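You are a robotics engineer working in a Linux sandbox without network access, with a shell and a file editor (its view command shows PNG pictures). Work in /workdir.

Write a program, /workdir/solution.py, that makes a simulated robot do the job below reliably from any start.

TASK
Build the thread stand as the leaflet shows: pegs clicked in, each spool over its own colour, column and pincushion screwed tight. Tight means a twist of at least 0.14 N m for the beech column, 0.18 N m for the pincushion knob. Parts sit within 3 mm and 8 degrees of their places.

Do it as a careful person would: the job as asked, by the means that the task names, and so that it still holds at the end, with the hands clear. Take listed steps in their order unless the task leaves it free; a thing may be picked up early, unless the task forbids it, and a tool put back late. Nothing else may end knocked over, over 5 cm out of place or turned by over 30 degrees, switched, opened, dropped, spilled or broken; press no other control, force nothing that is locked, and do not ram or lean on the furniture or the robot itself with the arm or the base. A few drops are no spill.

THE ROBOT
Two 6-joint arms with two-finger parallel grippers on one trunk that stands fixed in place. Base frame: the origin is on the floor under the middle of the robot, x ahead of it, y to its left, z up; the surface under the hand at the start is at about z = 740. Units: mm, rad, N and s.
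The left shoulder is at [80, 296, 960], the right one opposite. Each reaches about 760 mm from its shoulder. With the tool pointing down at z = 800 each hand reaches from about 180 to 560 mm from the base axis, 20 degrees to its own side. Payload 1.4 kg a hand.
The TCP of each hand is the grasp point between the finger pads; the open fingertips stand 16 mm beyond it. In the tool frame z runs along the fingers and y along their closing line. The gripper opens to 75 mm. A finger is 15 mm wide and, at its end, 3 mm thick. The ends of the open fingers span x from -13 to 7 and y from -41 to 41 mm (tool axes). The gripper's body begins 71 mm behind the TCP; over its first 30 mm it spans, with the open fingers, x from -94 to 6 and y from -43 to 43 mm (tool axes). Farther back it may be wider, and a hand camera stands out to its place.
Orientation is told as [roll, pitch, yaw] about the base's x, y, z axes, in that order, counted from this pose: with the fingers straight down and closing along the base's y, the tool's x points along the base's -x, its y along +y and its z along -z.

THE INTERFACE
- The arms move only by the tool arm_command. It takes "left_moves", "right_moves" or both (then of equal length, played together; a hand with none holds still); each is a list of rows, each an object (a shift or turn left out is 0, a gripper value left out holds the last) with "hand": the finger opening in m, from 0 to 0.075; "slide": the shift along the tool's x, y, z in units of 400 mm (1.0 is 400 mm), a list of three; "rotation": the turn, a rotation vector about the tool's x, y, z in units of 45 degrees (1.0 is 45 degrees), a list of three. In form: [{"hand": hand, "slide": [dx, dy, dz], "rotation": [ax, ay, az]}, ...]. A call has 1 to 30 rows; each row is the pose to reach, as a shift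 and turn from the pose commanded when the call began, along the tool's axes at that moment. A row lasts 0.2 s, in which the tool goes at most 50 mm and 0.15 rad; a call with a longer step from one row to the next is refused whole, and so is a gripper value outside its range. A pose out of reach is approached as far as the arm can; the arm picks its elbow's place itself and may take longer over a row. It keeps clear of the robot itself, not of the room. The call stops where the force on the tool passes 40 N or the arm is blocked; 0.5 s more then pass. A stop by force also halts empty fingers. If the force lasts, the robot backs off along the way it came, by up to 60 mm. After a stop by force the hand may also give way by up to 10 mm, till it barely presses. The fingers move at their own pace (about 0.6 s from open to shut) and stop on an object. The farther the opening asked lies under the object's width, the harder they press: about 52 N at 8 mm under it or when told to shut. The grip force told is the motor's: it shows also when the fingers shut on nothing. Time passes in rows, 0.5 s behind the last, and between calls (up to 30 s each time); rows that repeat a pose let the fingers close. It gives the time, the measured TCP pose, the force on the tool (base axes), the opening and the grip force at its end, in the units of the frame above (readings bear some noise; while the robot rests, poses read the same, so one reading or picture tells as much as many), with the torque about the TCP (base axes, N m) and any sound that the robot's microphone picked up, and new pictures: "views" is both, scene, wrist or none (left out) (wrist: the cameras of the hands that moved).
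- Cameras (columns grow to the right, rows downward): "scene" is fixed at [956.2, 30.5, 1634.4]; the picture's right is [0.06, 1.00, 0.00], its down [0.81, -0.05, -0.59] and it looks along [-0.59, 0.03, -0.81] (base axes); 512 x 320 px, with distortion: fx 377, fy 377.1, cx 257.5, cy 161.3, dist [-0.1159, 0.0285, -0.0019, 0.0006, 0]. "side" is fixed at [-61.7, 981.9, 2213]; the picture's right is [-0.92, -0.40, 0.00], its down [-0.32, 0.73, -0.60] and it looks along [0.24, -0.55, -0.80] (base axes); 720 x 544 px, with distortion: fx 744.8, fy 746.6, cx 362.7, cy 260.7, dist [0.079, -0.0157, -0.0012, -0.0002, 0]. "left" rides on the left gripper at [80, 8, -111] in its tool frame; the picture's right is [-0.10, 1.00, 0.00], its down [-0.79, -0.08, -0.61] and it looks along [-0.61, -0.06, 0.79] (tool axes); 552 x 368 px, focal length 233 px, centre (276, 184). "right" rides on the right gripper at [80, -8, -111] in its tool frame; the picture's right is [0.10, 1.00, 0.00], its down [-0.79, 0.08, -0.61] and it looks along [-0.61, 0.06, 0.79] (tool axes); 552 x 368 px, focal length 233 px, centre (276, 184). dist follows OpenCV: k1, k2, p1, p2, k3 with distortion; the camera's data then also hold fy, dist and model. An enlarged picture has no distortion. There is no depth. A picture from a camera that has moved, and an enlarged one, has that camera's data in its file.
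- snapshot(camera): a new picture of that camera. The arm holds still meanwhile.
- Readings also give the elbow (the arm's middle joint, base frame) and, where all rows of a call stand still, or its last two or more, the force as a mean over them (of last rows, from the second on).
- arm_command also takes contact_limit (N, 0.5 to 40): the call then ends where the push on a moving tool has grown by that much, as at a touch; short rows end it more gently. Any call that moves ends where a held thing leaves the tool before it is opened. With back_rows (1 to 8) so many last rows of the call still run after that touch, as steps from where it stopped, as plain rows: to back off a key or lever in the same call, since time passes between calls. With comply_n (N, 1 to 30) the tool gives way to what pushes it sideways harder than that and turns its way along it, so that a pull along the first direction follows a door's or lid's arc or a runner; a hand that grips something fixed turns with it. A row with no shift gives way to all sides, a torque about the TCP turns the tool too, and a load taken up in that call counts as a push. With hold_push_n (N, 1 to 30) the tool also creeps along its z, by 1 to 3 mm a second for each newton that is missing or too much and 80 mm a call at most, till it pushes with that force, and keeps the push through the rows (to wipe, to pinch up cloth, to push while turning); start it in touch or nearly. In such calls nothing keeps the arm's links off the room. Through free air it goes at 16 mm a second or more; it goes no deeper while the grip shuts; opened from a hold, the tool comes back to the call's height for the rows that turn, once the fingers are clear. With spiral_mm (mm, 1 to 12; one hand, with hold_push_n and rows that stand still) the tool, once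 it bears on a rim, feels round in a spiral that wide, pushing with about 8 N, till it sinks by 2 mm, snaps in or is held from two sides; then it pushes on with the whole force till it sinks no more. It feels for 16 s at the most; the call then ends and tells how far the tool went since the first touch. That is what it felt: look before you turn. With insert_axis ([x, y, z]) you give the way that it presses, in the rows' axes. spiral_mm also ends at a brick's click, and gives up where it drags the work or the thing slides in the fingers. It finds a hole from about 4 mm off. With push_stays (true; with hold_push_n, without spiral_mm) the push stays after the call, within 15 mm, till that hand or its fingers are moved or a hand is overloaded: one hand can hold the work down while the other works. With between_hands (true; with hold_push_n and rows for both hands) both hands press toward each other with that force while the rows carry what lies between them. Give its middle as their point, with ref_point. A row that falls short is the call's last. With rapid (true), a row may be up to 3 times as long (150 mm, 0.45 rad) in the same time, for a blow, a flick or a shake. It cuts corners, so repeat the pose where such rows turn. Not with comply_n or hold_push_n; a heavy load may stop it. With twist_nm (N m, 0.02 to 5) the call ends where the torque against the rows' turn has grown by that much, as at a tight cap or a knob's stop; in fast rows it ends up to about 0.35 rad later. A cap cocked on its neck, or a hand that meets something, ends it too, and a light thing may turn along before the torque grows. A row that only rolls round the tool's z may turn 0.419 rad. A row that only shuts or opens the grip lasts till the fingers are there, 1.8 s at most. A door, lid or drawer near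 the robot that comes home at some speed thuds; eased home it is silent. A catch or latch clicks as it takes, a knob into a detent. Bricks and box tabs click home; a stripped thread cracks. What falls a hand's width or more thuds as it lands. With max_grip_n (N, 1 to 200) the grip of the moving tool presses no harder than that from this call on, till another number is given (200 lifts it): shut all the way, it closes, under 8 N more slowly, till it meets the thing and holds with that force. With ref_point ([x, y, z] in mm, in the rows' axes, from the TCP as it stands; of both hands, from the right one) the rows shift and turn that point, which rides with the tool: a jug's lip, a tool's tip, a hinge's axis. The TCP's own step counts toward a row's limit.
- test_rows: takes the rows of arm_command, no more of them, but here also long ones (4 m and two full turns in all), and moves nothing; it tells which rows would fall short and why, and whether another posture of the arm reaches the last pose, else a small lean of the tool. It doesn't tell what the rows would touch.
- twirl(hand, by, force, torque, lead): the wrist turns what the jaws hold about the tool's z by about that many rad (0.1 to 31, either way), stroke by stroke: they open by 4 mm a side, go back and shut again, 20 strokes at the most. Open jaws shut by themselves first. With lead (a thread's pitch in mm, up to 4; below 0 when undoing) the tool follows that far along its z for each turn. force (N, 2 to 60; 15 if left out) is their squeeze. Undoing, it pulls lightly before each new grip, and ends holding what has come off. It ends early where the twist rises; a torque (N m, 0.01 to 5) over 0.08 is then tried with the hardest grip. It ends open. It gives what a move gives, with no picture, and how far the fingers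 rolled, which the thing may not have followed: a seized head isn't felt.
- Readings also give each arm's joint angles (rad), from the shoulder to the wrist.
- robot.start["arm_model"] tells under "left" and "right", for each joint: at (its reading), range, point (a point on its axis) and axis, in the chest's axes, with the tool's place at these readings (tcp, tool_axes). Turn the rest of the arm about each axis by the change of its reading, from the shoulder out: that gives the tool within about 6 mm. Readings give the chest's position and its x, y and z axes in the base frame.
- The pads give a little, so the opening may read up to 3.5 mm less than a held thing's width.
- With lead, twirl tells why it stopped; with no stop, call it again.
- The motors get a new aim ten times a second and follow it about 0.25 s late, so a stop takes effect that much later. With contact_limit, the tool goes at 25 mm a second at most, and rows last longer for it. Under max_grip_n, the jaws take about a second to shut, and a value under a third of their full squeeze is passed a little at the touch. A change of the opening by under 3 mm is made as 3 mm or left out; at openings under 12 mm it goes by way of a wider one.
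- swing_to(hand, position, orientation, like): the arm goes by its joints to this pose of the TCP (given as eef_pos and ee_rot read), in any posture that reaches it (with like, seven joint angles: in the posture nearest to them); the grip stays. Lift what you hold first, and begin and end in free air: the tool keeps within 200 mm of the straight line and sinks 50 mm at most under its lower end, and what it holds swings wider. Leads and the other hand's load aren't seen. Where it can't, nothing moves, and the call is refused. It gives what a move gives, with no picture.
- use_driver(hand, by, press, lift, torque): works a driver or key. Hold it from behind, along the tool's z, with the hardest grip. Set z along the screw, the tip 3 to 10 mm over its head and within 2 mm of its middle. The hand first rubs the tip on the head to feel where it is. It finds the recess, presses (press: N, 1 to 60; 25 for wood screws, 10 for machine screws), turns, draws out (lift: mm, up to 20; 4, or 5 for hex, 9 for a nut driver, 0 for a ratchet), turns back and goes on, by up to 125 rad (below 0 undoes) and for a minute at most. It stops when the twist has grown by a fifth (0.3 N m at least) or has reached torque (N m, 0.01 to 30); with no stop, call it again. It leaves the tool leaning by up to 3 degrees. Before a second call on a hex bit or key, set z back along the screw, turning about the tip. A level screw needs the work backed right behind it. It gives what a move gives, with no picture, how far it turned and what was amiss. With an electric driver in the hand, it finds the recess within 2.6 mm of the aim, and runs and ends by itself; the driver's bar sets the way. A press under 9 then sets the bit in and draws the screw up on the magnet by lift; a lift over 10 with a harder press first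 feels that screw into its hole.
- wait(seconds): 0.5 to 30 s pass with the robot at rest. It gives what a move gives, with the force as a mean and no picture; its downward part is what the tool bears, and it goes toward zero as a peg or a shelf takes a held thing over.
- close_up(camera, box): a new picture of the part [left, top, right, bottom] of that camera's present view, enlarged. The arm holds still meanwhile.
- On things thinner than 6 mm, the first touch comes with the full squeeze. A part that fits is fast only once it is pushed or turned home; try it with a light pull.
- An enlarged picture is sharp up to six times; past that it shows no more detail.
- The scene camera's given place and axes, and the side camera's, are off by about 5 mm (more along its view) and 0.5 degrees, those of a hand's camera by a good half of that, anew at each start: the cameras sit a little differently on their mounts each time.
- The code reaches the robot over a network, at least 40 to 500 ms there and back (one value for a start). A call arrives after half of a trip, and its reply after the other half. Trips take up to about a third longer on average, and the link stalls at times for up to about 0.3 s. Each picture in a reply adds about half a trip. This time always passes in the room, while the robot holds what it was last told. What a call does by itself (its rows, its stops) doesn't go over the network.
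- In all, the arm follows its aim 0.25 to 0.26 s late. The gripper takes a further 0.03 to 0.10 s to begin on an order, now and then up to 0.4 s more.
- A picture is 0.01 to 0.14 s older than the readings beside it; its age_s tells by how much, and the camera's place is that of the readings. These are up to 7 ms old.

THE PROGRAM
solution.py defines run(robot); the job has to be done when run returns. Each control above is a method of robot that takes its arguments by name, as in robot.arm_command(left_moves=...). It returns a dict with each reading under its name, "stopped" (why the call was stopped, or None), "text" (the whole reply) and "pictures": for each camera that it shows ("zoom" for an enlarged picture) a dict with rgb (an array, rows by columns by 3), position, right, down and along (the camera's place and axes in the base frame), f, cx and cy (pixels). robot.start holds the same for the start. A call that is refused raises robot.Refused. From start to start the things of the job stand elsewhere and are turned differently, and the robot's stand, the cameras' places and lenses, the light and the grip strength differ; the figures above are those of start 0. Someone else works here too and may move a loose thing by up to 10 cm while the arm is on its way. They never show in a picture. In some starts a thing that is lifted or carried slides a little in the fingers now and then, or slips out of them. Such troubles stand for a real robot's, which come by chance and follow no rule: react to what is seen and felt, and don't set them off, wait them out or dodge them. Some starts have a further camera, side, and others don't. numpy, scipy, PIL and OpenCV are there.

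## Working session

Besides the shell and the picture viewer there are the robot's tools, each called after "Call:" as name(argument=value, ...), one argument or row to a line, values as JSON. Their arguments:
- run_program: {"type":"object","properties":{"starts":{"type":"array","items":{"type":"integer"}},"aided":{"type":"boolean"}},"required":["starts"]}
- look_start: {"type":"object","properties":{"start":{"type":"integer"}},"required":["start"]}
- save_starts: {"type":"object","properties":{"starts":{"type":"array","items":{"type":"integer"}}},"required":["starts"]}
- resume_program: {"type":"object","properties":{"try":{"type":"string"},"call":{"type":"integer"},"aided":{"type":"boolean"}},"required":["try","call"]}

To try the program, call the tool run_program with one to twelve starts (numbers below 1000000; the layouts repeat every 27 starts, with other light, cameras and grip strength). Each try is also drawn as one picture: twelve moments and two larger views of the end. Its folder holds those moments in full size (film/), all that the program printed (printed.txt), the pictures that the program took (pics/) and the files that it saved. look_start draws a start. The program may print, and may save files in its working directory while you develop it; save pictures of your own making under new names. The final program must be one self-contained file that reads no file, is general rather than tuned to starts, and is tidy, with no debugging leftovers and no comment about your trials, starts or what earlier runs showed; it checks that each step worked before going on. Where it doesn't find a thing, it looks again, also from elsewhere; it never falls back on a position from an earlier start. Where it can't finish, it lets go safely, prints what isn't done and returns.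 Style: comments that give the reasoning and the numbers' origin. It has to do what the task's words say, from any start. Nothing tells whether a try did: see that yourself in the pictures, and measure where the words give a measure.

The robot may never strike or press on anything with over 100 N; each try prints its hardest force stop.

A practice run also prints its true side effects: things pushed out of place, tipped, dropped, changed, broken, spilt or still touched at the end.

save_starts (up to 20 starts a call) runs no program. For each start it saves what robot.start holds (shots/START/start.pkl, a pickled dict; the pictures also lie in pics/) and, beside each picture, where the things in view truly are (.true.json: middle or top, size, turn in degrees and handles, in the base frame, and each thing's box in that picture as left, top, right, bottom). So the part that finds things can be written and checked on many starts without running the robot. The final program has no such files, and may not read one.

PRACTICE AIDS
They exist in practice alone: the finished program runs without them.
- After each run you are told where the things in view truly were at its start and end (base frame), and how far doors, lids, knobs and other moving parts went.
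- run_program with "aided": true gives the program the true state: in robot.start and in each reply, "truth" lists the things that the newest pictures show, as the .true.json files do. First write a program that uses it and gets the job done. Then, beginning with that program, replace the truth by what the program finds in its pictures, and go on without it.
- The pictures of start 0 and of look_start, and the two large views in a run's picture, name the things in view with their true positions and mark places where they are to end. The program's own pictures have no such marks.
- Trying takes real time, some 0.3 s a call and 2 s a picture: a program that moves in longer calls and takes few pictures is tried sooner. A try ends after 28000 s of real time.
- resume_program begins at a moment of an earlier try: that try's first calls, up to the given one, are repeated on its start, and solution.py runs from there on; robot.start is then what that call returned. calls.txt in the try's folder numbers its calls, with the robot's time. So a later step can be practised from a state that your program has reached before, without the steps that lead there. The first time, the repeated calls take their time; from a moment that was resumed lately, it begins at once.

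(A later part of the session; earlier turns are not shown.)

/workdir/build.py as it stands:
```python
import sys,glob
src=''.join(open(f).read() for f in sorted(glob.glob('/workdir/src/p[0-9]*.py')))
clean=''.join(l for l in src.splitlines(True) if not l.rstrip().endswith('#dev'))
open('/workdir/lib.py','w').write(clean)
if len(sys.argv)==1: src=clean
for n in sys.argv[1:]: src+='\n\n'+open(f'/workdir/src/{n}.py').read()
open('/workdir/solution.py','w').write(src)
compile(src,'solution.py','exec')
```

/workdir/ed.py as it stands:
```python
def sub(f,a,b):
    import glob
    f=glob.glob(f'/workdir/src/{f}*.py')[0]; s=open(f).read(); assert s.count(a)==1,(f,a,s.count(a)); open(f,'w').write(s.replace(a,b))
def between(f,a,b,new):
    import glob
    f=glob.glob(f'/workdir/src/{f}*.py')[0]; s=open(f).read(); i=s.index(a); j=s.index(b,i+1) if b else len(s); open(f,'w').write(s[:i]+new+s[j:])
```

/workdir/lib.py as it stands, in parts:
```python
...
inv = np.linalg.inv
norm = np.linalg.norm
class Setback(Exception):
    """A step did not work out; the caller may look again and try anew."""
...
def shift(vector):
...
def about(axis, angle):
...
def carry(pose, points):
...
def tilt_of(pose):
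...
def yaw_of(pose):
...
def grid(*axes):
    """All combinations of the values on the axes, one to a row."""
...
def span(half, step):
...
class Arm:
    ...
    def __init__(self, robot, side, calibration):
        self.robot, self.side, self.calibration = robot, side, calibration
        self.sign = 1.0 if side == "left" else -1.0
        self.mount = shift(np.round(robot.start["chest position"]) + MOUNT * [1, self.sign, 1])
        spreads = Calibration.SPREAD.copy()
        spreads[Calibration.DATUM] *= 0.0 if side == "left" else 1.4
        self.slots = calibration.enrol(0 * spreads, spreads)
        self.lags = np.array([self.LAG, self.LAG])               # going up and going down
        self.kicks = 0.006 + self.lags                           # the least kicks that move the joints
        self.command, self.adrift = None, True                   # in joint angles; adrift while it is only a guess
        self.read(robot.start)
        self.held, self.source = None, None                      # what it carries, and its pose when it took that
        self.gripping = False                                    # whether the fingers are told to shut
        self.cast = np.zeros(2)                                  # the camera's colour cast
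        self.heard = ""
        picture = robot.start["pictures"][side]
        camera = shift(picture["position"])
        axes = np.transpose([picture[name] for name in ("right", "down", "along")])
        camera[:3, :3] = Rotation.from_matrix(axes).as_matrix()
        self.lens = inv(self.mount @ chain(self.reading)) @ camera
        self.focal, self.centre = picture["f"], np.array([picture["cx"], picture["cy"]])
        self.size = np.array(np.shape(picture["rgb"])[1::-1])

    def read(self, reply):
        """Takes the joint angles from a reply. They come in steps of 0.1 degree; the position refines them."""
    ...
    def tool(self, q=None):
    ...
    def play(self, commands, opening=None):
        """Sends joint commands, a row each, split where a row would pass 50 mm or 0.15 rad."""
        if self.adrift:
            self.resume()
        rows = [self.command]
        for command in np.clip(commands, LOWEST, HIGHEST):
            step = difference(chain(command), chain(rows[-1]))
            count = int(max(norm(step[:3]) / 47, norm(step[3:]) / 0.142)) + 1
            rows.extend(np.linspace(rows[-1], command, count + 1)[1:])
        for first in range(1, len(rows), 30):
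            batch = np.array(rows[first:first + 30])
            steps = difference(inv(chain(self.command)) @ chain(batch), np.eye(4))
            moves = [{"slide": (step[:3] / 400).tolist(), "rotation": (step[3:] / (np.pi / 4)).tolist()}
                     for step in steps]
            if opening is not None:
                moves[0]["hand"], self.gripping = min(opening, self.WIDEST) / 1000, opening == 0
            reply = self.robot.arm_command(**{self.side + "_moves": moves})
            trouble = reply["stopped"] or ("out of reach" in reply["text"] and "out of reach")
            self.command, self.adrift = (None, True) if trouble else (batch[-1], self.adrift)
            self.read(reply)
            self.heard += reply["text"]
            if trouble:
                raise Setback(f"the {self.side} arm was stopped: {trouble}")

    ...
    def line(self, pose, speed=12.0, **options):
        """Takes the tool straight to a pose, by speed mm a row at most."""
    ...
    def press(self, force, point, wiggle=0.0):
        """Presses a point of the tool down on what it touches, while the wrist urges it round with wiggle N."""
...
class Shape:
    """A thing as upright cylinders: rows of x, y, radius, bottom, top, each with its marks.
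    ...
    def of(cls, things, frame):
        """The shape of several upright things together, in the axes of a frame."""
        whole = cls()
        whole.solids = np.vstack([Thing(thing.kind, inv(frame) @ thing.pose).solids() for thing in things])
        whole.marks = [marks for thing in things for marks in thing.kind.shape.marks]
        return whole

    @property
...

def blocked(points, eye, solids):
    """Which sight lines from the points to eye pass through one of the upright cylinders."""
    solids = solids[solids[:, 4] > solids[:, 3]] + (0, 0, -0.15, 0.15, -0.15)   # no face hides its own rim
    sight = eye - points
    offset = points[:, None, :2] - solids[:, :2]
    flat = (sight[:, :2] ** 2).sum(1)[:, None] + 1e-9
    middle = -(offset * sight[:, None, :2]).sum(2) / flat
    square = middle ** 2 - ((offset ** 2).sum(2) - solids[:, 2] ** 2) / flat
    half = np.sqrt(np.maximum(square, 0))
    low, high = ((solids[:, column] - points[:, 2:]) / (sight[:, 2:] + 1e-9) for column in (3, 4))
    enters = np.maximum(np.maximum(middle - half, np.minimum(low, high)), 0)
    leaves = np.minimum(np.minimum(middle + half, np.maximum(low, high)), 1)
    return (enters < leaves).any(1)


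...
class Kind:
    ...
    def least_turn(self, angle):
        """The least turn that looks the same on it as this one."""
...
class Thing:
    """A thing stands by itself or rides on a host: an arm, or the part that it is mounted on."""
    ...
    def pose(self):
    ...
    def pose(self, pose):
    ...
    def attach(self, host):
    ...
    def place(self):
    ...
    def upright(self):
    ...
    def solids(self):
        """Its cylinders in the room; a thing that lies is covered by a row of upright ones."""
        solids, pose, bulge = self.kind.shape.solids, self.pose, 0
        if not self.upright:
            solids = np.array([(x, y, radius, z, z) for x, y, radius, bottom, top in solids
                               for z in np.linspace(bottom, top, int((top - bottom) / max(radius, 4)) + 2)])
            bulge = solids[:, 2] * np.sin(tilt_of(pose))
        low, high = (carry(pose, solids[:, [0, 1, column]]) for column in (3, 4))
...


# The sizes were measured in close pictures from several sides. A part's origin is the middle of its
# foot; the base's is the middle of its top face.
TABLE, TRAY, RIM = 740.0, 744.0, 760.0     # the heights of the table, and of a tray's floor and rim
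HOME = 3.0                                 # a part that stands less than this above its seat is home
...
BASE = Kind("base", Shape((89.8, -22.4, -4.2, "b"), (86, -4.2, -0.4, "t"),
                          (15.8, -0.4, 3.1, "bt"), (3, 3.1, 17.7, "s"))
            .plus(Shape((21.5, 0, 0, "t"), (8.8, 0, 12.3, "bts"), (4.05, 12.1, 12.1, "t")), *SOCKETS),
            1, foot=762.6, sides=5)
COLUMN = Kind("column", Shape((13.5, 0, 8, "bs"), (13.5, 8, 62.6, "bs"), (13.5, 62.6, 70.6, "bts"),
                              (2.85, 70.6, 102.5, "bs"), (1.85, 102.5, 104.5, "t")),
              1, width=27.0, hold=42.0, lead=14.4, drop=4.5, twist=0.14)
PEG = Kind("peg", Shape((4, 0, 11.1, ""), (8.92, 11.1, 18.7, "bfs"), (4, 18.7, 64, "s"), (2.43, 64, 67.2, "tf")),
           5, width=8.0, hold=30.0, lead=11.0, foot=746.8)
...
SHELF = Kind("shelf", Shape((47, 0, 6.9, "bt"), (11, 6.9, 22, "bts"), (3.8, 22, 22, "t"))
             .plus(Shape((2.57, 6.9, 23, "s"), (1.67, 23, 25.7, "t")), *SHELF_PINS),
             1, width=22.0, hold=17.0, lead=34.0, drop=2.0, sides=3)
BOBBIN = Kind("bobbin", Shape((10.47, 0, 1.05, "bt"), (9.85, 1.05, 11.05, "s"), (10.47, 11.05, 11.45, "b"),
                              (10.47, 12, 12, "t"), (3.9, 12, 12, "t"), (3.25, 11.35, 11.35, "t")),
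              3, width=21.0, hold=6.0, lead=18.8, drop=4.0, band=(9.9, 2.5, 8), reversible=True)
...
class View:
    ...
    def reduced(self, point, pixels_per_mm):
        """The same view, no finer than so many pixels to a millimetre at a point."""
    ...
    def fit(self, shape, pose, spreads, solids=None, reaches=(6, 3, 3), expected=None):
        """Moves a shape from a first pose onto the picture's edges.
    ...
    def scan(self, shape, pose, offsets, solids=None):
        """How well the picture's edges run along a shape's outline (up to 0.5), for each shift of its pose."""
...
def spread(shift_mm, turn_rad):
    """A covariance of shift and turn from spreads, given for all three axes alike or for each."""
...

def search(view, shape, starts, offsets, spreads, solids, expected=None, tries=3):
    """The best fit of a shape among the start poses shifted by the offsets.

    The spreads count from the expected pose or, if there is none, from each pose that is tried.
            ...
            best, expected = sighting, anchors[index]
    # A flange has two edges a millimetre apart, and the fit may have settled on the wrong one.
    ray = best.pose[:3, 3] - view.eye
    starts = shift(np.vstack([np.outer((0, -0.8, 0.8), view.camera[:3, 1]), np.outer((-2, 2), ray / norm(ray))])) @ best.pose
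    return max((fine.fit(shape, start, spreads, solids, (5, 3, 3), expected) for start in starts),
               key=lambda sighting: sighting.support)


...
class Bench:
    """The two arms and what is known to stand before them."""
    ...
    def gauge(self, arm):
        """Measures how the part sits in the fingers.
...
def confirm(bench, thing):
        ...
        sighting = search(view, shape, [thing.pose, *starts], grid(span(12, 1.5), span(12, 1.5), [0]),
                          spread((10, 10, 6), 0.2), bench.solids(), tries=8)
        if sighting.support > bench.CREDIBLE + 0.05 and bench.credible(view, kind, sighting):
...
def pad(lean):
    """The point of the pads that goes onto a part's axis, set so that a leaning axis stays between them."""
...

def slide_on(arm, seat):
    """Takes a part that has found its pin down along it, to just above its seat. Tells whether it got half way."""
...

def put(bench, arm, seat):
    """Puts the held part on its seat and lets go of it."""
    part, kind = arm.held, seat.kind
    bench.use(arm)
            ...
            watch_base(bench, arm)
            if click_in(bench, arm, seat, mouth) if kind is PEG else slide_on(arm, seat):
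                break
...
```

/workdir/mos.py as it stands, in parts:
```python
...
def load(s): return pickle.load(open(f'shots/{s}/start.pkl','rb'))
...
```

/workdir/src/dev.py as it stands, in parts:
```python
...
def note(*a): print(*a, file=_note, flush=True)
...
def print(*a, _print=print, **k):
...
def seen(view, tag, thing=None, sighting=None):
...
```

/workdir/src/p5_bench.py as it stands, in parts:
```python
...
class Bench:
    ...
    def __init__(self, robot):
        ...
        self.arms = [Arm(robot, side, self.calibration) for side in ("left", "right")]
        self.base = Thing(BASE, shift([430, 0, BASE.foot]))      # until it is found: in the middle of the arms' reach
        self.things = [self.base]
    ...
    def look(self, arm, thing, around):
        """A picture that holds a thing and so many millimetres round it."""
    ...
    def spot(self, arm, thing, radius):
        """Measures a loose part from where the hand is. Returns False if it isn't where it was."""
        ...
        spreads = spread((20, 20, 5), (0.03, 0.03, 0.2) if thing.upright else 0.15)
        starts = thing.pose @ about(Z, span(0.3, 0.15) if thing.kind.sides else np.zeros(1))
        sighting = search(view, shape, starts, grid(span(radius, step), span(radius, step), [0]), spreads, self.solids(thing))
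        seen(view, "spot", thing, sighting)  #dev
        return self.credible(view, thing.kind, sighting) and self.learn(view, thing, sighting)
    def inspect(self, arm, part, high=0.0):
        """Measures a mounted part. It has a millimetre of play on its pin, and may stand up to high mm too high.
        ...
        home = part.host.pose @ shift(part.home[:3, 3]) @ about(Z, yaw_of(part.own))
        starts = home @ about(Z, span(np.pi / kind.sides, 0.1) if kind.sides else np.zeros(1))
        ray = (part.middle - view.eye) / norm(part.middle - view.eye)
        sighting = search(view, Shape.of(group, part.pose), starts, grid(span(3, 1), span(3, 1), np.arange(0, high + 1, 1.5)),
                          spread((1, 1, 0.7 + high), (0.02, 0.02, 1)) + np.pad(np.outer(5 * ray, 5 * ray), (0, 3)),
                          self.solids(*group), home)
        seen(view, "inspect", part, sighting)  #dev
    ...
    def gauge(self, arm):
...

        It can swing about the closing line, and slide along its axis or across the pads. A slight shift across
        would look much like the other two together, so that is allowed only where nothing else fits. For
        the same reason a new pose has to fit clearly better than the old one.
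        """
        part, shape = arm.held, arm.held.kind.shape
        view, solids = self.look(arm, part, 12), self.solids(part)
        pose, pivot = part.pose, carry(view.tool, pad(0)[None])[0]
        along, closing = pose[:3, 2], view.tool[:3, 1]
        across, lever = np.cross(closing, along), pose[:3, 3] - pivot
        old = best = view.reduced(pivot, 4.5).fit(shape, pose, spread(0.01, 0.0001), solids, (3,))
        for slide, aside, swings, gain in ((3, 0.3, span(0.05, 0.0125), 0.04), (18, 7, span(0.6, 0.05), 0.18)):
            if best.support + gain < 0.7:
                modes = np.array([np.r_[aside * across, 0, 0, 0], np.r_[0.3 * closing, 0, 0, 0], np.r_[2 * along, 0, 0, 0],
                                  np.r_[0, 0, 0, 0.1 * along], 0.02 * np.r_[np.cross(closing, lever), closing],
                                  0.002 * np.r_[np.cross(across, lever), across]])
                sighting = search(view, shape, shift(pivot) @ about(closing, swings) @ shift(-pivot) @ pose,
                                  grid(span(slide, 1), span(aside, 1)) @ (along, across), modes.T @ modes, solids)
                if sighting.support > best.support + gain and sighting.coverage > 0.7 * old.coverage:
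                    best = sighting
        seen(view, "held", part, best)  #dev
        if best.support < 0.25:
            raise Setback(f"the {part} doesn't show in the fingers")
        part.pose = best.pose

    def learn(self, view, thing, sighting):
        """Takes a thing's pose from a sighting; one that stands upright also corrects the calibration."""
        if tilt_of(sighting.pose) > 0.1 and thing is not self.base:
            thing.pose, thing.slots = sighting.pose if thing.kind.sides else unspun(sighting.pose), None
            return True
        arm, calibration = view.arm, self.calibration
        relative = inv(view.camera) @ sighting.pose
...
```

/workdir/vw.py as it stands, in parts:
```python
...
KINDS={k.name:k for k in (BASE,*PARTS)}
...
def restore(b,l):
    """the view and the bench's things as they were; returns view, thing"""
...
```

```bash
cd /workdir && cp lib.py lib_old.py && python3 build.py dev && cat > k4.py <<'EOF'
import sys, time, collections
from vw import *
import lib_old
rng = np.random.default_rng(int(sys.argv[1]))
def trial(b, l, bump, gauge):
    v, t = restore(b, l); a = v.arm; t.pose = l['before'] if bump is None else l['pose']
    if bump is not None:
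        pivot = carry(v.tool, pad(0)[None])[0]; along, closing = t.pose[:3, 2], v.tool[:3, 1]
        t.pose = shift(pivot + bump[0] * along + bump[1] * np.cross(closing, along)) @ about(closing, bump[2]) @ shift(-pivot) @ t.pose
    a.held = t; t.attach(a); b.look = lambda *k: v
    try: gauge(b, a)
    except Exception as e: return np.array([99., 99, 99]), 0
    sup = v.reduced(t.place, 4.5).fit(t.kind.shape, t.pose, spread(0.01, 0.0001), None, (3,)).support
    return (t.place - l['pose'][:3, 3]), sup
if sys.argv[1] == '0':
  for run, n in (('031_start39', 193), ('031_start39', 196), ('029_start10', 132), ('031_start31', 84), ('031_start30', 109), ('031_start27', 45), ('031_start27', 46), ('029_start3', 246), ('031_start43', 73), ('031_start28', 140), ('031_start35', 100)):
    b, L = read(run); t0 = time.time()
    print(run, n, L[n]['kind'], '%.2f' % L[n]['support'], *trial(b, L[n], None, Bench.gauge), '%.1fs' % (time.time() - t0))
R = collections.defaultdict(list)
for run in sys.argv[2:]:
    b, L = read(run); H = [l for l in L.values() if l['tag'] == 'held' and l['support'] > 0.55]
    for kind in KINDS:
        K = [l for l in H if l['kind'] == kind]
        for l in [K[i] for i in rng.permutation(len(K))[:3]]:
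            bump = rng.uniform(2, 8), rng.uniform(-4, 4), rng.uniform(-.08, .08)
            R[kind].append([norm(trial(b, l, bump, g)[0][:2]) for g in (lib_old.Bench.gauge, Bench.gauge)] + [norm(trial(b, l, None, Bench.gauge)[0][:2])])
for k, v in R.items(): print(k, '\n', np.sort(np.array(v).T).round(1))
EOF
(python3 k4.py 0 031_start39 031_start28 031_start32 031_start34 > m1.txt &  python3 k4.py 1 031_start35 031_start36 031_start45 031_start43 > m2.txt; wait); cat m1.txt m2.txt
```

```text
031_start39 193 bobbin 0.34 [-0.2   0.45  2.16] 0.38877645093871815 0.2s
031_start39 196 bobbin 0.35 [ 0.29 -1.54  4.73] 0.544897337767399 0.2s
029_start10 132 spool 0.48 [-0.07 -0.14  0.17] 0.5376232080216903 0.1s
031_start31 84 peg 0.34 [1.43 0.37 1.25] 0.39501719855167206 0.2s
031_start30 109 peg 0.28 [ 0.11 -0.1  -0.23] 0.3051172339967012 0.2s
031_start27 45 column 0.37 [-0.93  0.66 -0.56] 0.349310965654608 0.3s
031_start27 46 column 0.49 [-2.69  2.04 -3.12] 0.4384927012938868 0.3s
029_start3 246 pincushion 0.38 [-0.  0. -0.] 0.36517339030052637 0.3s
031_start43 73 peg 0.41 [-0. -0. -0.] 0.4066342683509427 0.2s
031_start28 140 peg 0.46 [ 0.44  2.09 -0.62] 0.5751937503179728 0.2s
031_start35 100 peg 0.59 [-0.43 -0.19  0.22] 0.5738143433879511 0.2s
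column 
 [[0.  0.1 0.1 0.2 0.2 0.3 0.5 1.1 1.9 2.6]
 [0.2 0.2 0.2 0.2 0.3 0.3 0.3 0.6 1.  1.9]
 [0.  0.  0.  0.  0.  0.  0.  0.1 0.1 0.1]]
peg 
 [[  0.1   0.3   0.3   0.3   0.5   0.7   0.7   1.3   1.3   1.4   2.2   3.2]
 [  0.2   0.3   0.4   0.6   0.7   0.8   1.3   1.4   2.1   2.8   3.1 140. ]
 [  0.    0.    0.    0.    0.    0.    0.    0.    0.1   0.1   0.1   0.1]]
spool 
 [[0.1 0.1 0.1 0.1 0.1 0.2 0.2 0.3 0.6 1.  1.5 1.9]
 [0.  0.1 0.1 0.1 0.1 0.2 0.2 0.6 0.9 1.6 2.1 2.5]
 [0.  0.  0.  0.  0.  0.  0.  0.  0.  0.  0.  0. ]]
shelf 
 [[0.  0.  0.  0.  0.1 0.1 0.1 0.3 0.3 0.4 0.4 0.6]
 [0.  0.  0.  0.1 0.1 0.1 0.2 0.3 0.4 0.4 0.5 0.5]
 [0.  0.  0.  0.  0.  0.  0.  0.  0.  0.  0.  0. ]]
bobbin 
 [[0.  0.1 0.2 0.3 0.7 0.7 0.8 1.  1.2 1.6 1.7 3.4]
 [0.2 0.3 0.3 0.4 0.6 0.6 0.7 0.8 1.1 1.6 1.7 3.6]
 [0.  0.  0.  0.  0.  0.  0.  0.  0.  0.  0.  0.1]]
pincushion 
 [[0.  0.1 0.2 0.3 0.3 0.5 0.5 0.9 2.6]
 [0.1 0.1 0.1 0.2 0.4 0.6 0.7 2.6 2.7]
 [0.  0.  0.  0.  0.  0.  0.  0.  0.1]]
column 
 [[0.  0.1 0.1 0.4 0.5 0.5 0.5 0.6 1.8 2.  2.2 2.9]
 [0.1 0.2 0.2 0.2 0.4 0.5 0.5 0.6 0.7 1.8 2.2 2.9]
 [0.  0.  0.  0.  0.  0.  0.  0.1 0.1 0.1 0.2 0.2]]
peg 
 [[0.1 0.2 0.2 0.4 0.6 0.7 0.8 0.8 1.1 1.1 1.9 4.2]
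 [0.1 0.1 0.2 0.4 0.6 0.6 0.7 1.  1.1 1.9 2.1 2.6]
 [0.  0.  0.  0.  0.  0.  0.  0.  0.  0.  0.  0.1]]
spool 
 [[0.1 0.1 0.1 0.1 0.1 0.1 0.2 0.2 0.3 0.8 0.9 1.3]
 [0.1 0.1 0.1 0.1 0.1 0.1 0.1 0.2 0.2 0.3 0.9 1.2]
 [0.  0.  0.  0.  0.  0.  0.  0.  0.  0.  0.1 0.2]]
shelf 
 [[0.  0.1 0.1 0.1 0.2 0.2 0.2 0.3 0.3 0.6 0.6 0.8]
 [0.  0.1 0.1 0.1 0.2 0.2 0.2 0.3 0.5 0.6 0.8 0.9]
 [0.  0.  0.  0.  0.  0.  0.  0.  0.  0.  0.  0. ]]
bobbin 
 [[0.1 0.2 0.3 0.4 0.7 1.3 1.9 2.2 2.3 2.6 2.7 3.3]
 [0.2 0.4 0.4 0.8 1.4 1.9 2.1 2.2 2.4 2.4 2.9 3.3]
 [0.  0.  0.  0.  0.  0.  0.  0.  0.  0.1 0.1 0.2]]
pincushion 
 [[0.  0.1 0.1 0.3 0.3 0.5 1.4 2.1 2.4 2.8 3.7]
 [0.  0.  0.1 0.4 0.5 0.6 1.4 1.9 2.6 2.9 3.8]
 [0.  0.  0.  0.  0.  0.  0.  0.  0.  0.  0.1]]
```

```bash
cd /workdir && cat > e.py <<'EOF'
from ed import *
between('p5', '        for slide, aside, swings, gain in ((3, 0.3', '        seen(view, "held", part, best)', '''        for slide, aside, swings, gain in ((3, 0.3, span(0.05, 0.0125), 0.04), (18, 7, span(0.6, 0.05), GAIN)):
            if old.support + gain < 0.7:
                modes = np.array([np.r_[aside * across, 0, 0, 0], np.r_[0.3 * closing, 0, 0, 0], np.r_[2 * along, 0, 0, 0],
                                  np.r_[0, 0, 0, 0.1 * along], 0.02 * np.r_[np.cross(closing, lever), closing],
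                                  0.002 * np.r_[np.cross(across, lever), across]])
                sighting = search(view, shape, shift(pivot) @ about(closing, swings) @ shift(-pivot) @ pose,
                                  grid(span(slide, 1), span(aside, 1)) @ (along, across), modes.T @ modes, solids, tries=TRIES)
                if sighting.support > max(old.support + gain, best.support + gain * SHARE) and sighting.coverage > 0.7 * old.coverage:
                    best = sighting
''')
EOF
python3 e.py; python3 build.py dev; cat > k5.py <<'EOF'
import sys, time, collections
from vw import *
import lib_old, lib
exec(open('k4.py').read().split("if sys.argv[1] == '0'")[0])
SETS = [(0.18, 1, 3), (0.2, 0.5, 3), (0.2, 0.25, 3), (0.3, 0.2, 3), (0.3, 0.1, 3), (0.3, 0.2, 6)]
R = collections.defaultdict(list); F = collections.defaultdict(list)
for run in sys.argv[2:]:
    b, L = read(run); H = [l for l in L.values() if l['tag'] == 'held']
    def allsets(l, bump):
        out = [norm(trial(b, l, bump, lib_old.Bench.gauge)[0][:2])]
        for lib.GAIN, lib.SHARE, lib.TRIES in SETS: out.append(norm(trial(b, l, bump, Bench.gauge)[0][:2]))
        return out
    if run == '031_start39': print(allsets(L[193], None), allsets(L[196], None))
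    for kind in KINDS:
        K = [l for l in H if l['kind'] == kind and l['support'] > 0.55]
        for l in [K[i] for i in rng.permutation(len(K))[:4]]:
            R[kind].append(allsets(l, (rng.uniform(2, 8), rng.uniform(-4, 4), rng.uniform(-.08, .08))))
    for l in H:
        if L[l['n'] - 1]['tag'] == 'spot': F[l['kind']].append(allsets(l, None))
pickle.dump((dict(R), dict(F)), open('v/k5_%s.pkl' % sys.argv[1], 'wb'))
EOF
(python3 k5.py 0 031_start39 031_start28 031_start32 031_start34 031_start31 > m1.txt &  python3 k5.py 1 031_start35 031_start36 031_start45 031_start43 031_start27 > m2.txt; wait); cat m1.txt m2.txt; cat > k6.py <<'EOF'
import pickle, numpy as np
np.set_printoptions(linewidth=200, precision=2, suppress=True)
A, B = (pickle.load(open('v/k5_%d.pkl' % i, 'rb')) for i in (0, 1))
for i, name in enumerate(('bumped', 'first')):
    for k in A[i]:
        v = np.minimum(np.array(A[i][k] + B[i][k]), 6); print(name, '%-10s' % k, len(v), 'mean', v.mean(0), '>1.5:', (v > 1.5).sum(0))
EOF
python3 k6.py
```

```text
[np.float64(0.008109647455150403), np.float64(0.49760335087164353), np.float64(1.3015999470151725), np.float64(1.3015999470151725), np.float64(1.3015999470151725), np.float64(1.3015999470151725), np.float64(1.7312665410954908)] [np.float64(6.624612461761084e-05), np.float64(1.5674295970191932), np.float64(1.5674295970191932), np.float64(1.5674295970191932), np.float64(6.624612461761084e-05), np.float64(6.624612461761084e-05), np.float64(6.624612461761084e-05)]
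bumped column     30 mean [1.12 0.91 0.75 0.43 0.68 0.42 0.69] >1.5: [9 8 6 2 5 3 5]
bumped peg        40 mean [1.46 1.82 1.69 2.09 1.97 1.99 1.83] >1.5: [14 21 19 20 19 20 18]
bumped spool      40 mean [0.33 0.44 0.29 0.27 0.27 0.21 0.28] >1.5: [2 4 1 1 1 1 1]
bumped shelf      35 mean [0.2  0.23 0.13 0.11 0.11 0.08 0.11] >1.5: [0 0 0 0 0 0 0]
bumped bobbin     40 mean [1.22 1.16 1.05 0.81 0.85 0.77 0.56] >1.5: [12 12  9  4  5  4  2]
bumped pincushion 27 mean [0.63 0.74 0.66 0.36 0.49 0.37 0.44] >1.5: [2 3 2 0 1 1 1]
first column     13 mean [0.18 0.2  0.2  0.26 0.2  0.26 0.18] >1.5: [0 0 0 0 0 0 0]
first peg        51 mean [0.01 0.06 0.06 0.15 0.06 0.05 0.11] >1.5: [0 1 1 2 1 0 2]
first spool      53 mean [0.03 0.03 0.03 0.04 0.04 0.06 0.05] >1.5: [0 0 0 0 0 0 0]
first shelf      13 mean [0.01 0.02 0.02 0.02 0.02 0.02 0.02] >1.5: [0 0 0 0 0 0 0]
first bobbin     31 mean [0.01 0.03 0.03 0.06 0.03 0.07 0.03] >1.5: [0 0 0 0 0 0 0]
first pincushion 9 mean [0.02 0.02 0.02 0.02 0.02 0.02 0.04] >1.5: [0 0 0 0 0 0 0]
```

```bash
cd /workdir && sed -i 's/np.r_\[aside \* across, 0, 0, 0\]/np.r_[min(aside, SD) * across, 0, 0, 0]/' src/p5_bench.py && python3 build.py dev && sed -i 's/^SETS = .*/SETS = [(0.18, 0.25, 3, 7), (0.18, 0.25, 6, 7), (0.18, 0.25, 6, 2), (0.18, 0.25, 6, 1), (0.18, 0.25, 6, 0.3), (0.18, 0.25, 10, 2)]/; s/lib.GAIN, lib.SHARE, lib.TRIES/lib.GAIN, lib.SHARE, lib.TRIES, lib.SD/' k5.py && (python3 k5.py 0 031_start39 031_start28 031_start32 031_start34 031_start31 > m1.txt &  python3 k5.py 1 031_start35 031_start36 031_start45 031_start43 031_start27 > m2.txt; wait); cat m1.txt m2.txt | sed 's/np.float64//g'; python3 k6.py
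```

```text
[(0.008109647455150403), (1.3015999470151725), (1.7312665410954908), (1.8656685267058506), (2.1124938947593677), (2.325697210615168), (3.736832436740861)] [(6.624612461761084e-05), (1.5674295970191932), (1.5674295970191932), (1.9655797250861005), (1.973070626283965), (2.05052795872696), (1.9655797250861005)]
bumped column     30 mean [1.12 0.39 0.4  0.38 0.42 0.56 0.38] >1.5: [9 2 2 2 2 3 2]
bumped peg        40 mean [1.46 2.22 1.82 1.93 1.65 1.72 1.69] >1.5: [14 22 19 19 17 17 17]
bumped spool      40 mean [0.33 0.27 0.28 0.28 0.28 0.37 0.27] >1.5: [2 1 1 1 1 1 1]
bumped shelf      35 mean [0.2  0.1  0.1  0.1  0.1  0.17 0.1 ] >1.5: [0 0 0 0 0 0 0]
bumped bobbin     40 mean [1.22 0.79 0.51 0.6  0.9  1.1  0.57] >1.5: [12  4  1  2  8  9  2]
bumped pincushion 27 mean [0.63 0.32 0.32 0.32 0.32 0.68 0.33] >1.5: [2 0 0 0 0 2 0]
first column     13 mean [0.18 0.26 0.23 0.24 0.21 0.18 0.24] >1.5: [0 0 0 0 0 0 0]
first peg        51 mean [0.01 0.15 0.13 0.12 0.13 0.13 0.13] >1.5: [0 2 2 2 2 2 2]
first spool      53 mean [0.03 0.04 0.05 0.05 0.07 0.06 0.06] >1.5: [0 0 0 0 0 0 0]
first shelf      13 mean [0.01 0.02 0.02 0.02 0.02 0.02 0.02] >1.5: [0 0 0 0 0 0 0]
first bobbin     31 mean [0.01 0.08 0.07 0.07 0.07 0.07 0.07] >1.5: [0 0 0 0 0 0 0]
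first pincushion 9 mean [0.02 0.02 0.04 0.04 0.04 0.04 0.04] >1.5: [0 0 0 0 0 0 0]
```

```bash
cd /workdir && cat > e.py <<'EOF'
from ed import *
between('p5', '        It can swing about the closing line, and slide along', '        part.pose = best.pose', '''        It can swing about the closing line, and slide along its axis or across the pads. A slight shift across
        looks much like the other two together, most of all on a peg. So a new pose has to fit better than
        the old one, and far better if it has such a shift.
        """
        part, shape = arm.held, arm.held.kind.shape
        view, solids = self.look(arm, part, 12), self.solids(part)
        pose, pivot = part.pose, carry(view.tool, pad(0)[None])[0]
        along, closing = pose[:3, 2], view.tool[:3, 1]
        across, lever = np.cross(closing, along), pose[:3, 3] - pivot
        old = best = view.reduced(pivot, 4.5).fit(shape, pose, spread(0.01, 0.0001), solids, (3,))
        if old.coverage < 0.2:                       # the stand hides it
            return
        for slide, aside, swings, gain in ((3, 0.3, span(0.05, 0.0125), 0.04), (18, 7, span(0.6, 0.05), 0.18)):
            bar = max((best if part.kind is PEG else old).support + gain, best.support + 0.04)
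            if bar < 0.7:
                modes = np.array([np.r_[min(aside, 3) * across, 0, 0, 0], np.r_[0.3 * closing, 0, 0, 0], np.r_[2 * along, 0, 0, 0],
                                  np.r_[0, 0, 0, 0.1 * along], 0.02 * np.r_[np.cross(closing, lever), closing],
                                  0.002 * np.r_[np.cross(across, lever), across]])
                sighting = search(view, shape, shift(pivot) @ about(closing, swings) @ shift(-pivot) @ pose,
                                  grid(span(slide, 1), span(aside, 1)) @ (along, across), modes.T @ modes, solids, tries=min(slide, 8))
                if sighting.support > bar and sighting.coverage > 0.7 * old.coverage:
                    best = sighting
        seen(view, "held", part, best)  #dev
        if best.support < 0.25:
            raise Setback(f"the {part} doesn't show in the fingers")
''')
sub('p3', '''        """The shape of several upright things together, in the axes of a frame."""
        whole = cls()
        whole.solids = np.vstack([Thing(thing.kind, inv(frame) @ thing.pose).solids() for thing in things])
        whole.marks = [marks for thing in things for marks in thing.kind.shape.marks]
        return whole
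''', '''        """The shape of several things that stand about upright, together, in the axes of a frame."""
        whole = cls()
        whole.solids = np.vstack([moved(thing.kind.shape.solids, inv(frame) @ thing.pose) for thing in things])
        whole.marks = [marks for thing in things for marks in thing.kind.shape.marks]
        return whole

    def eccentric(self):
        """This shape with only those edges that tell how it is turned."""
        shape = copy(self)
        shape.marks = [marks if solid[:2].round().any() else "" for marks, solid in zip(self.marks, self.solids)]
        return shape
''')
sub('p3', '''def blocked(points, eye, solids):''', '''def moved(solids, pose):
    """The cylinders taken along to a pose; they stay upright."""
    low, high = (carry(pose, solids[:, [0, 1, column]]) for column in (3, 4))
    return np.c_[low[:, :2], solids[:, 2], low[:, 2], high[:, 2]]


def blocked(points, eye, solids):''')
between('p3', '        solids, pose, bulge = self.kind.shape.solids, self.pose, 0', '\n\n# The sizes were measured', '''        if self.upright:
            return moved(self.kind.shape.solids, self.pose)
        slices = np.array([(x, y, radius, z, z) for x, y, radius, bottom, top in self.kind.shape.solids
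                           for z in np.linspace(bottom, top, int((top - bottom) / max(radius, 4)) + 2)])
        return moved(slices, self.pose) + np.outer(slices[:, 2] * np.sin(tilt_of(self.pose)), (0, 0, 0, -1, 1))
''')
sub('p4', '''def search(view, shape, starts, offsets, spreads, solids, expected=None, tries=3):
    """The best fit of a shape among the start poses shifted by the offsets.
''', '''def search(view, shape, starts, offsets, spreads, solids, expected=None, tries=3, sides=0):
    """The best fit of a shape among the start poses shifted by the offsets; however turned, if it has sides.
''')
sub('p4', '''    # A flange has two edges a millimetre apart, and the fit may have settled on the wrong one.
    ray = best.pose[:3, 3] - view.eye
    starts = shift(np.vstack([np.outer((0, -0.8, 0.8), view.camera[:3, 1]), np.outer((-2, 2), ray / norm(ray))])) @ best.pose
''', '''    pose = best.pose
    if sides:                                    # thin pins count for little beside long round edges
        pins, close = shape.eccentric(), view.reduced(pose[:3, 3], 2.5)
        pose = max(pose @ about(Z, span(np.pi / sides, 0.015)), key=lambda one: close.scan(pins, one, np.zeros((1, 3)), solids))
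    # A flange has two edges a millimetre apart, and the fit may have settled on the wrong one.
    ray = pose[:3, 3] - view.eye
    starts = shift(np.vstack([np.outer((0, -0.8, 0.8), view.camera[:3, 1]), np.outer((-2, 2), ray / norm(ray))])) @ pose
''')
sub('p5', '''        starts = thing.pose @ about(Z, span(0.3, 0.15) if thing.kind.sides else np.zeros(1))
        sighting = search(view, shape, starts, grid(span(radius, step), span(radius, step), [0]), spreads, self.solids(thing))
''', '''        sighting = search(view, shape, [thing.pose], grid(span(radius, step), span(radius, step), [0]), spreads,
                          self.solids(thing), sides=thing.kind.sides)
''')
sub('p5', '''        starts = home @ about(Z, span(np.pi / kind.sides, 0.1) if kind.sides else np.zeros(1))
''', '')
sub('p5', 'Shape.of(group, part.pose), starts,', 'Shape.of(group, part.pose), [home],')
sub('p5', 'self.solids(*group), home)', 'self.solids(*group), home, sides=kind.sides)')
sub('p6', 'bench.solids(), tries=8)', 'bench.solids(), tries=8, sides=kind.sides)')
EOF
python3 e.py; python3 build.py dev; cat > k7.py <<'EOF'
import sys, time, glob
from vw import *
E = []
for run in sorted(glob.glob('runs/' + sys.argv[1] + '_start*')):
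    b, L = read(run[5:]); out = []
    for l in L.values():
        if l['kind'] != 'shelf' or l['tag'] not in ('inspect', 'spot'): continue
        v, t = restore(b, l); t.pose = l['before']; b.look = lambda *k: v
        T = {k: next((x['yaw'] for x in l['truth'] if k in x['name']), None) for k in ('base', 'shelf')}
        if l['tag'] == 'inspect':
            col = next(x for x in b.things if x.kind is COLUMN); t.attach(col); t.home = shift(70.6 * Z)
            for x in b.things:
                if x.kind is BOBBIN and x.mounted: x.attach(t)
            ok = b.inspect(v.arm, t, 0 if abs(t.own[2, 3] - 70.6) < 3 else 34) is not None
        else:
            b.learn = lambda v, t, s: setattr(t, 'pose', s.pose) or True
            ok = b.spot(v.arm, t, 20)
        ref = np.radians(T['shelf'] - T['base']) + yaw_of(b.base.pose) if None not in T.values() else yaw_of(l['pose'])
        e = [np.degrees(np.angle(np.exp(15j * (yaw_of(p) - ref)) if 0 else np.exp(3j * (yaw_of(p) - ref))) / 3) for p in (l['pose'], t.pose)]
        out.append((l['n'], *e, ok))
    if out:
        o = np.array(out); m = np.degrees(np.angle(np.exp(3j * np.radians(o[:, 2])).mean())) / 3; o[:, 1:3] = (o[:, 1:3] - m + 60) % 120 - 60
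        print(run[5:], len(o), 'old bad', (abs(o[:, 1]) > 3).sum(), 'new bad', o[(abs(o[:, 2]) > 3) | (o[:, 3] == 0)].round(1).tolist(), 'sd %.2f' % o[:, 2].std(), flush=True)
EOF
(python3 k7.py 029 > m1.txt 2>&1 & python3 k7.py 031 > m2.txt 2>&1; wait); cat m1.txt m2.txt
```

```text
029_start10 13 old bad 0 new bad [] sd 0.27
029_start17 17 old bad 3 new bad [[231.0, 5.8, 45.1, 1.0], [234.0, -2.8, 5.8, 0.0], [237.0, -2.9, 26.2, 1.0]] sd 12.76
029_start18 16 old bad 1 new bad [] sd 0.44
029_start21 21 old bad 3 new bad [[232.0, -0.7, 41.5, 1.0]] sd 9.02
029_start25 15 old bad 0 new bad [] sd 0.51
029_start3 15 old bad 0 new bad [] sd 0.26
029_start4 14 old bad 1 new bad [] sd 0.54
029_start5 15 old bad 0 new bad [] sd 0.63
029_start8 14 old bad 0 new bad [] sd 0.51
029_start9 13 old bad 0 new bad [[186.0, 0.9, -13.7, 1.0]] sd 3.93
Traceback (most recent call last):
  File "/workdir/k7.py", line 8, in <module>
    v, t = restore(b, l); t.pose = l['before']; b.look = lambda *k: v
                          ^^^^^^
AttributeError: 'NoneType' object has no attribute 'pose' and no __dict__ for setting new attributes
```

```bash
cd /workdir && sed -i "s/v, t = restore(b, l); t.pose = l\['before'\]; b.look = lambda \*k: v/v, t = restore(b, l)\n        if t is None: continue\n        t.pose = l['before']; b.look = lambda *k: v/" k7.py && python3 k7.py 031; python3 vw.py 029_start17 231 234 237 029_start21 232 029_start9 186
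```

```text
031_start27 46 old bad 11 new bad [[260.0, 0.7, -3.7, 1.0]] sd 0.77
031_start28 16 old bad 0 new bad [] sd 0.41
031_start31 23 old bad 3 new bad [] sd 0.49
031_start32 15 old bad 1 new bad [] sd 0.41
031_start34 14 old bad 2 new bad [] sd 0.38
031_start35 19 old bad 0 new bad [] sd 0.37
031_start36 15 old bad 2 new bad [[196.0, -1.2, 48.4, 1.0]] sd 12.27
031_start39 32 old bad 1 new bad [[201.0, 24.1, 28.0, 1.0]] sd 4.98
031_start43 13 old bad 0 new bad [] sd 0.23
031_start45 27 old bad 2 new bad [[215.0, 0.2, -4.3, 1.0]] sd 1.00
(368, 552, 3)
```

View /workdir/v/m.png

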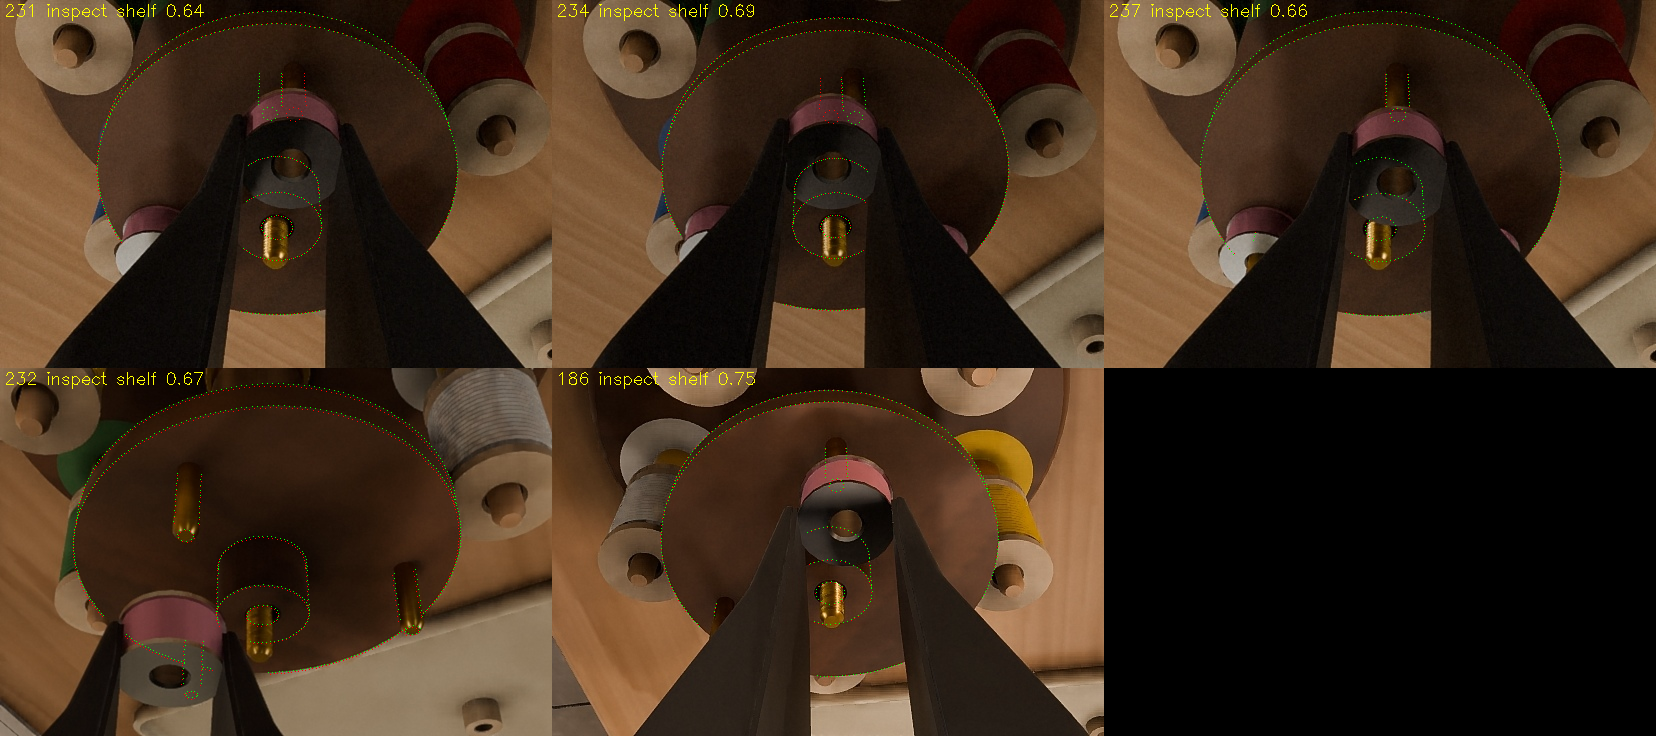

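```bash
cd /workdir && cat > k8.py <<'EOF'
import sys, time, glob
from vw import *
rows = []
for run in sorted(glob.glob('runs/' + sys.argv[1] + '_start*')):
    b, L = read(run[5:]); out = []
    for l in L.values():
        if l['kind'] != 'shelf' or l['tag'] not in ('inspect',): continue
        v, t = restore(b, l)
        T = {k: next((x['yaw'] for x in l['truth'] if k in x['name']), None) for k in ('base', 'shelf')}
        if t is None or None in T.values(): continue
        t.pose = l['before']
        group = [t] + [x for x in b.things if x.kind is BOBBIN and x.mounted]
        shape = Shape.of(group, t.pose).eccentric(); solids = b.solids(*group)
        ref = np.radians(T['shelf'] - T['base']) + yaw_of(b.base.pose)
        A = span(np.pi / 3, 0.015); pose = l['pose'] @ about(Z, yaw_of(inv(l['pose']) @ l['before']))
        S = []
        for px in (2.5, 1.6):
            c = v.reduced(pose[:3, 3], px); S.append([c.scan(shape, p, np.zeros((1, 3)), solids)[0] for p in pose @ about(Z, A)])
        out.append([run[5:], l['n'], yaw_of(l['pose']) - ref, ref - yaw_of(pose), np.array(S)])
    if out:
        m = np.angle(np.exp(3j * np.array([o[2] for o in out])).mean()) / 3
        m += np.median(SHELF.least_turn(np.array([o[2] for o in out]) - m))
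        rows += [(o[0], o[1], SHELF.least_turn(o[3] + m), o[4]) for o in out]
pickle.dump(rows, open('v/k8_%s.pkl' % sys.argv[1], 'wb'))
EOF
(python3 k8.py 029 & python3 k8.py 031; wait); cat > k9.py <<'EOF'
import pickle
from lib import *
np.set_printoptions(linewidth=200, precision=2, suppress=True)
R = sum((pickle.load(open('v/k8_%s.pkl' % r, 'rb')) for r in ('029', '031')), [])
A = span(np.pi / 3, 0.015)
for i in (0, 1):
    true = np.array([r[3][i][abs(A - r[2]) < 0.04].max() for r in R]); false = np.array([r[3][i][abs(SHELF.least_turn(A - r[2])) > 0.08].max() for r in R])
    print('true', np.percentile(true, [0, 1, 2, 5, 10, 25, 50, 90]), 'false', np.percentile(false, [10, 50, 75, 90, 95, 99, 100]))
    print([(r[0], r[1], round(float(t), 2), round(float(f), 2)) for r, t, f in zip(R, true, false) if f > t - 0.02])
print(len(R), np.sort(abs(np.degrees([r[2] for r in R])))[-60:].round())
EOF
python3 k9.py
```

```text
true [0.   0.   0.   0.22 0.25 0.29 0.32 0.37] false [0.06 0.1  0.12 0.14 0.15 0.17 0.2 ]
[('029_start17', 231, 0.0, 0.03), ('029_start17', 234, 0.0, 0.02), ('029_start17', 237, 0.0, 0.04), ('029_start21', 232, 0.0, 0.09), ('029_start9', 186, 0.0, 0.11), ('031_start27', 260, 0.0, 0.18), ('031_start36', 196, 0.0, 0.05), ('031_start39', 201, 0.07, 0.07), ('031_start45', 215, 0.0, 0.13), ('031_start45', 221, 0.0, 0.11), ('031_start45', 239, 0.0, 0.1)]
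true [0.   0.   0.   0.15 0.19 0.22 0.26 0.33] false [0.06 0.1  0.12 0.15 0.17 0.19 0.2 ]
[('029_start17', 231, 0.0, 0.04), ('029_start17', 234, 0.0, 0.03), ('029_start17', 237, 0.0, 0.07), ('029_start21', 232, 0.0, 0.09), ('029_start9', 186, 0.0, 0.12), ('031_start27', 260, 0.0, 0.17), ('031_start36', 196, 0.0, 0.07), ('031_start39', 201, 0.07, 0.08), ('031_start45', 215, 0.0, 0.08), ('031_start45', 221, 0.0, 0.07), ('031_start45', 230, 0.0, 0.05), ('031_start45', 233, 0.0, 0.05), ('031_start45', 239, 0.0, 0.08)]
319 [ 2.  2.  2.  2.  2.  2.  2.  2.  3.  3.  3.  3.  3.  3.  3.  3.  4.  4.  4.  4.  4.  4.  4.  4.  4.  5.  5.  5.  5.  5.  6.  6.  6.  6.  8.  8.  9. 14. 15. 16. 18. 20. 21. 21. 21. 21. 22. 22. 23.
 23. 24. 25. 27. 30. 34. 41. 53. 53. 54. 54.]
```

```bash
cd /workdir && cat > e.py <<'EOF'
from ed import *
between('p4', '    if sides:   ', '    # A flange has two edges', '''    if sides:                                    # thin pins count for little beside long round edges
        pins, close, turns = shape.eccentric(), view.reduced(pose[:3, 3], 2.5), about(Z, span(np.pi / sides, 0.015))
        scores = np.concatenate([close.scan(pins, one, np.zeros((1, 3)), solids) for one in pose @ turns])
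        if scores.max() > 0.2:                   # pins that show reach about 0.3, other edges half of that
            pose, expected = pose @ turns[scores.argmax()], expected @ turns[scores.argmax()]
''')
sub('p5', 'spread((1, 1, 0.7 + high), (0.02, 0.02, 1))', 'spread((1, 1, 0.7 + high), 0.02)')
# a stop resets both arms
sub('p2', '''            self.command, self.adrift = (None, True) if trouble else (batch[-1], self.adrift)
            self.read(reply)
''', '''            self.command = batch[-1]
            if trouble:                           # a stop sets the commands of both arms back to where they are
                for arm in self, self.partner:
                    arm.command, arm.adrift = None, True
                self.partner.read(reply)
            self.read(reply)
''')
sub('p2', '''        self.sign = 1.0 if side == "left" else -1.0
''', '''        self.sign, self.partner = 1.0 if side == "left" else -1.0, None
''')
sub('p5', '''        self.base = Thing(BASE, shift([430''', '''        self.arms[1].partner, self.arms[0].partner = self.arms
        self.base = Thing(BASE, shift([430''')
between('p8', 'def slide_on(arm, seat):', '\n\ndef put(', '''def slide_on(bench, arm, seat):
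    """Takes a part that has found its pin down along it, to just above its seat.

    Tells whether it has got half way, and hasn't merely given way in the fingers.
    """
    part, kind, floor = arm.held, seat.kind, seat.pose[2, 3]
    goal = shift([*(part.place + seat.pose[:3, 3])[:2] / 2, floor + kind.drop - 1]) @ about(Z, yaw_of(part.pose))
    if part.place[2] > goal[2, 3] + 2:
        arm.line(goal @ inv(part.own), 6, free=False)
    note("   slid", part.place - seat.pose[:3, 3], arm.force)  #dev
    if part.place[2] > goal[2, 3] + 4:
        arm.press(4, part.own[:3, 3], wiggle=1.0)
        note("   coaxed", part.place - seat.pose[:3, 3], arm.force)  #dev
    bench.gauge(arm)
    return part.place[2] < floor + (kind.lead + kind.drop) / 2 and tilt_of(part.pose) < 0.2
''')
sub('p8', 'else slide_on(arm, seat):', 'else slide_on(bench, arm, seat):')
EOF
python3 e.py; python3 build.py dev; (python3 k7.py 029 > m1.txt 2>&1 & python3 k7.py 031 > m2.txt 2>&1; wait); cat m1.txt m2.txt; grep -h "slid \[" runs/03[01]_start*/notes.txt | awk '{gsub(/[\[\]]/," "); print $4}' | sort -n | awk '{a[NR]=$1} END{print a[1],a[int(NR*.1)],a[int(NR*.5)],a[int(NR*.9)],a[int(NR*.97)],a[NR-3],a[NR-2],a[NR-1],a[NR]}'
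```

```text
029_start10 13 old bad 0 new bad [] sd 0.37
029_start17 17 old bad 3 new bad [[234.0, -0.6, 7.7, 1.0]] sd 1.94
029_start18 16 old bad 1 new bad [] sd 0.45
029_start21 21 old bad 3 new bad [] sd 0.33
029_start25 15 old bad 0 new bad [] sd 0.51
029_start3 15 old bad 0 new bad [] sd 0.25
029_start4 14 old bad 1 new bad [] sd 0.54
029_start5 15 old bad 0 new bad [] sd 0.64
029_start8 14 old bad 0 new bad [] sd 0.53
029_start9 13 old bad 0 new bad [] sd 0.28
031_start27 46 old bad 11 new bad [] sd 0.55
031_start28 16 old bad 0 new bad [] sd 0.41
031_start31 23 old bad 3 new bad [] sd 0.49
031_start32 15 old bad 1 new bad [] sd 0.42
031_start34 14 old bad 2 new bad [] sd 0.38
031_start35 19 old bad 0 new bad [] sd 0.36
031_start36 15 old bad 2 new bad [] sd 0.70
031_start39 32 old bad 1 new bad [[204.0, -0.5, 24.9, 1.0]] sd 4.44
031_start43 13 old bad 0 new bad [] sd 0.22
031_start45 27 old bad 2 new bad [] sd 0.51
-1.3 0.2 3.1 5.2 6.8 8.1 10.9 11.4 14.4
```

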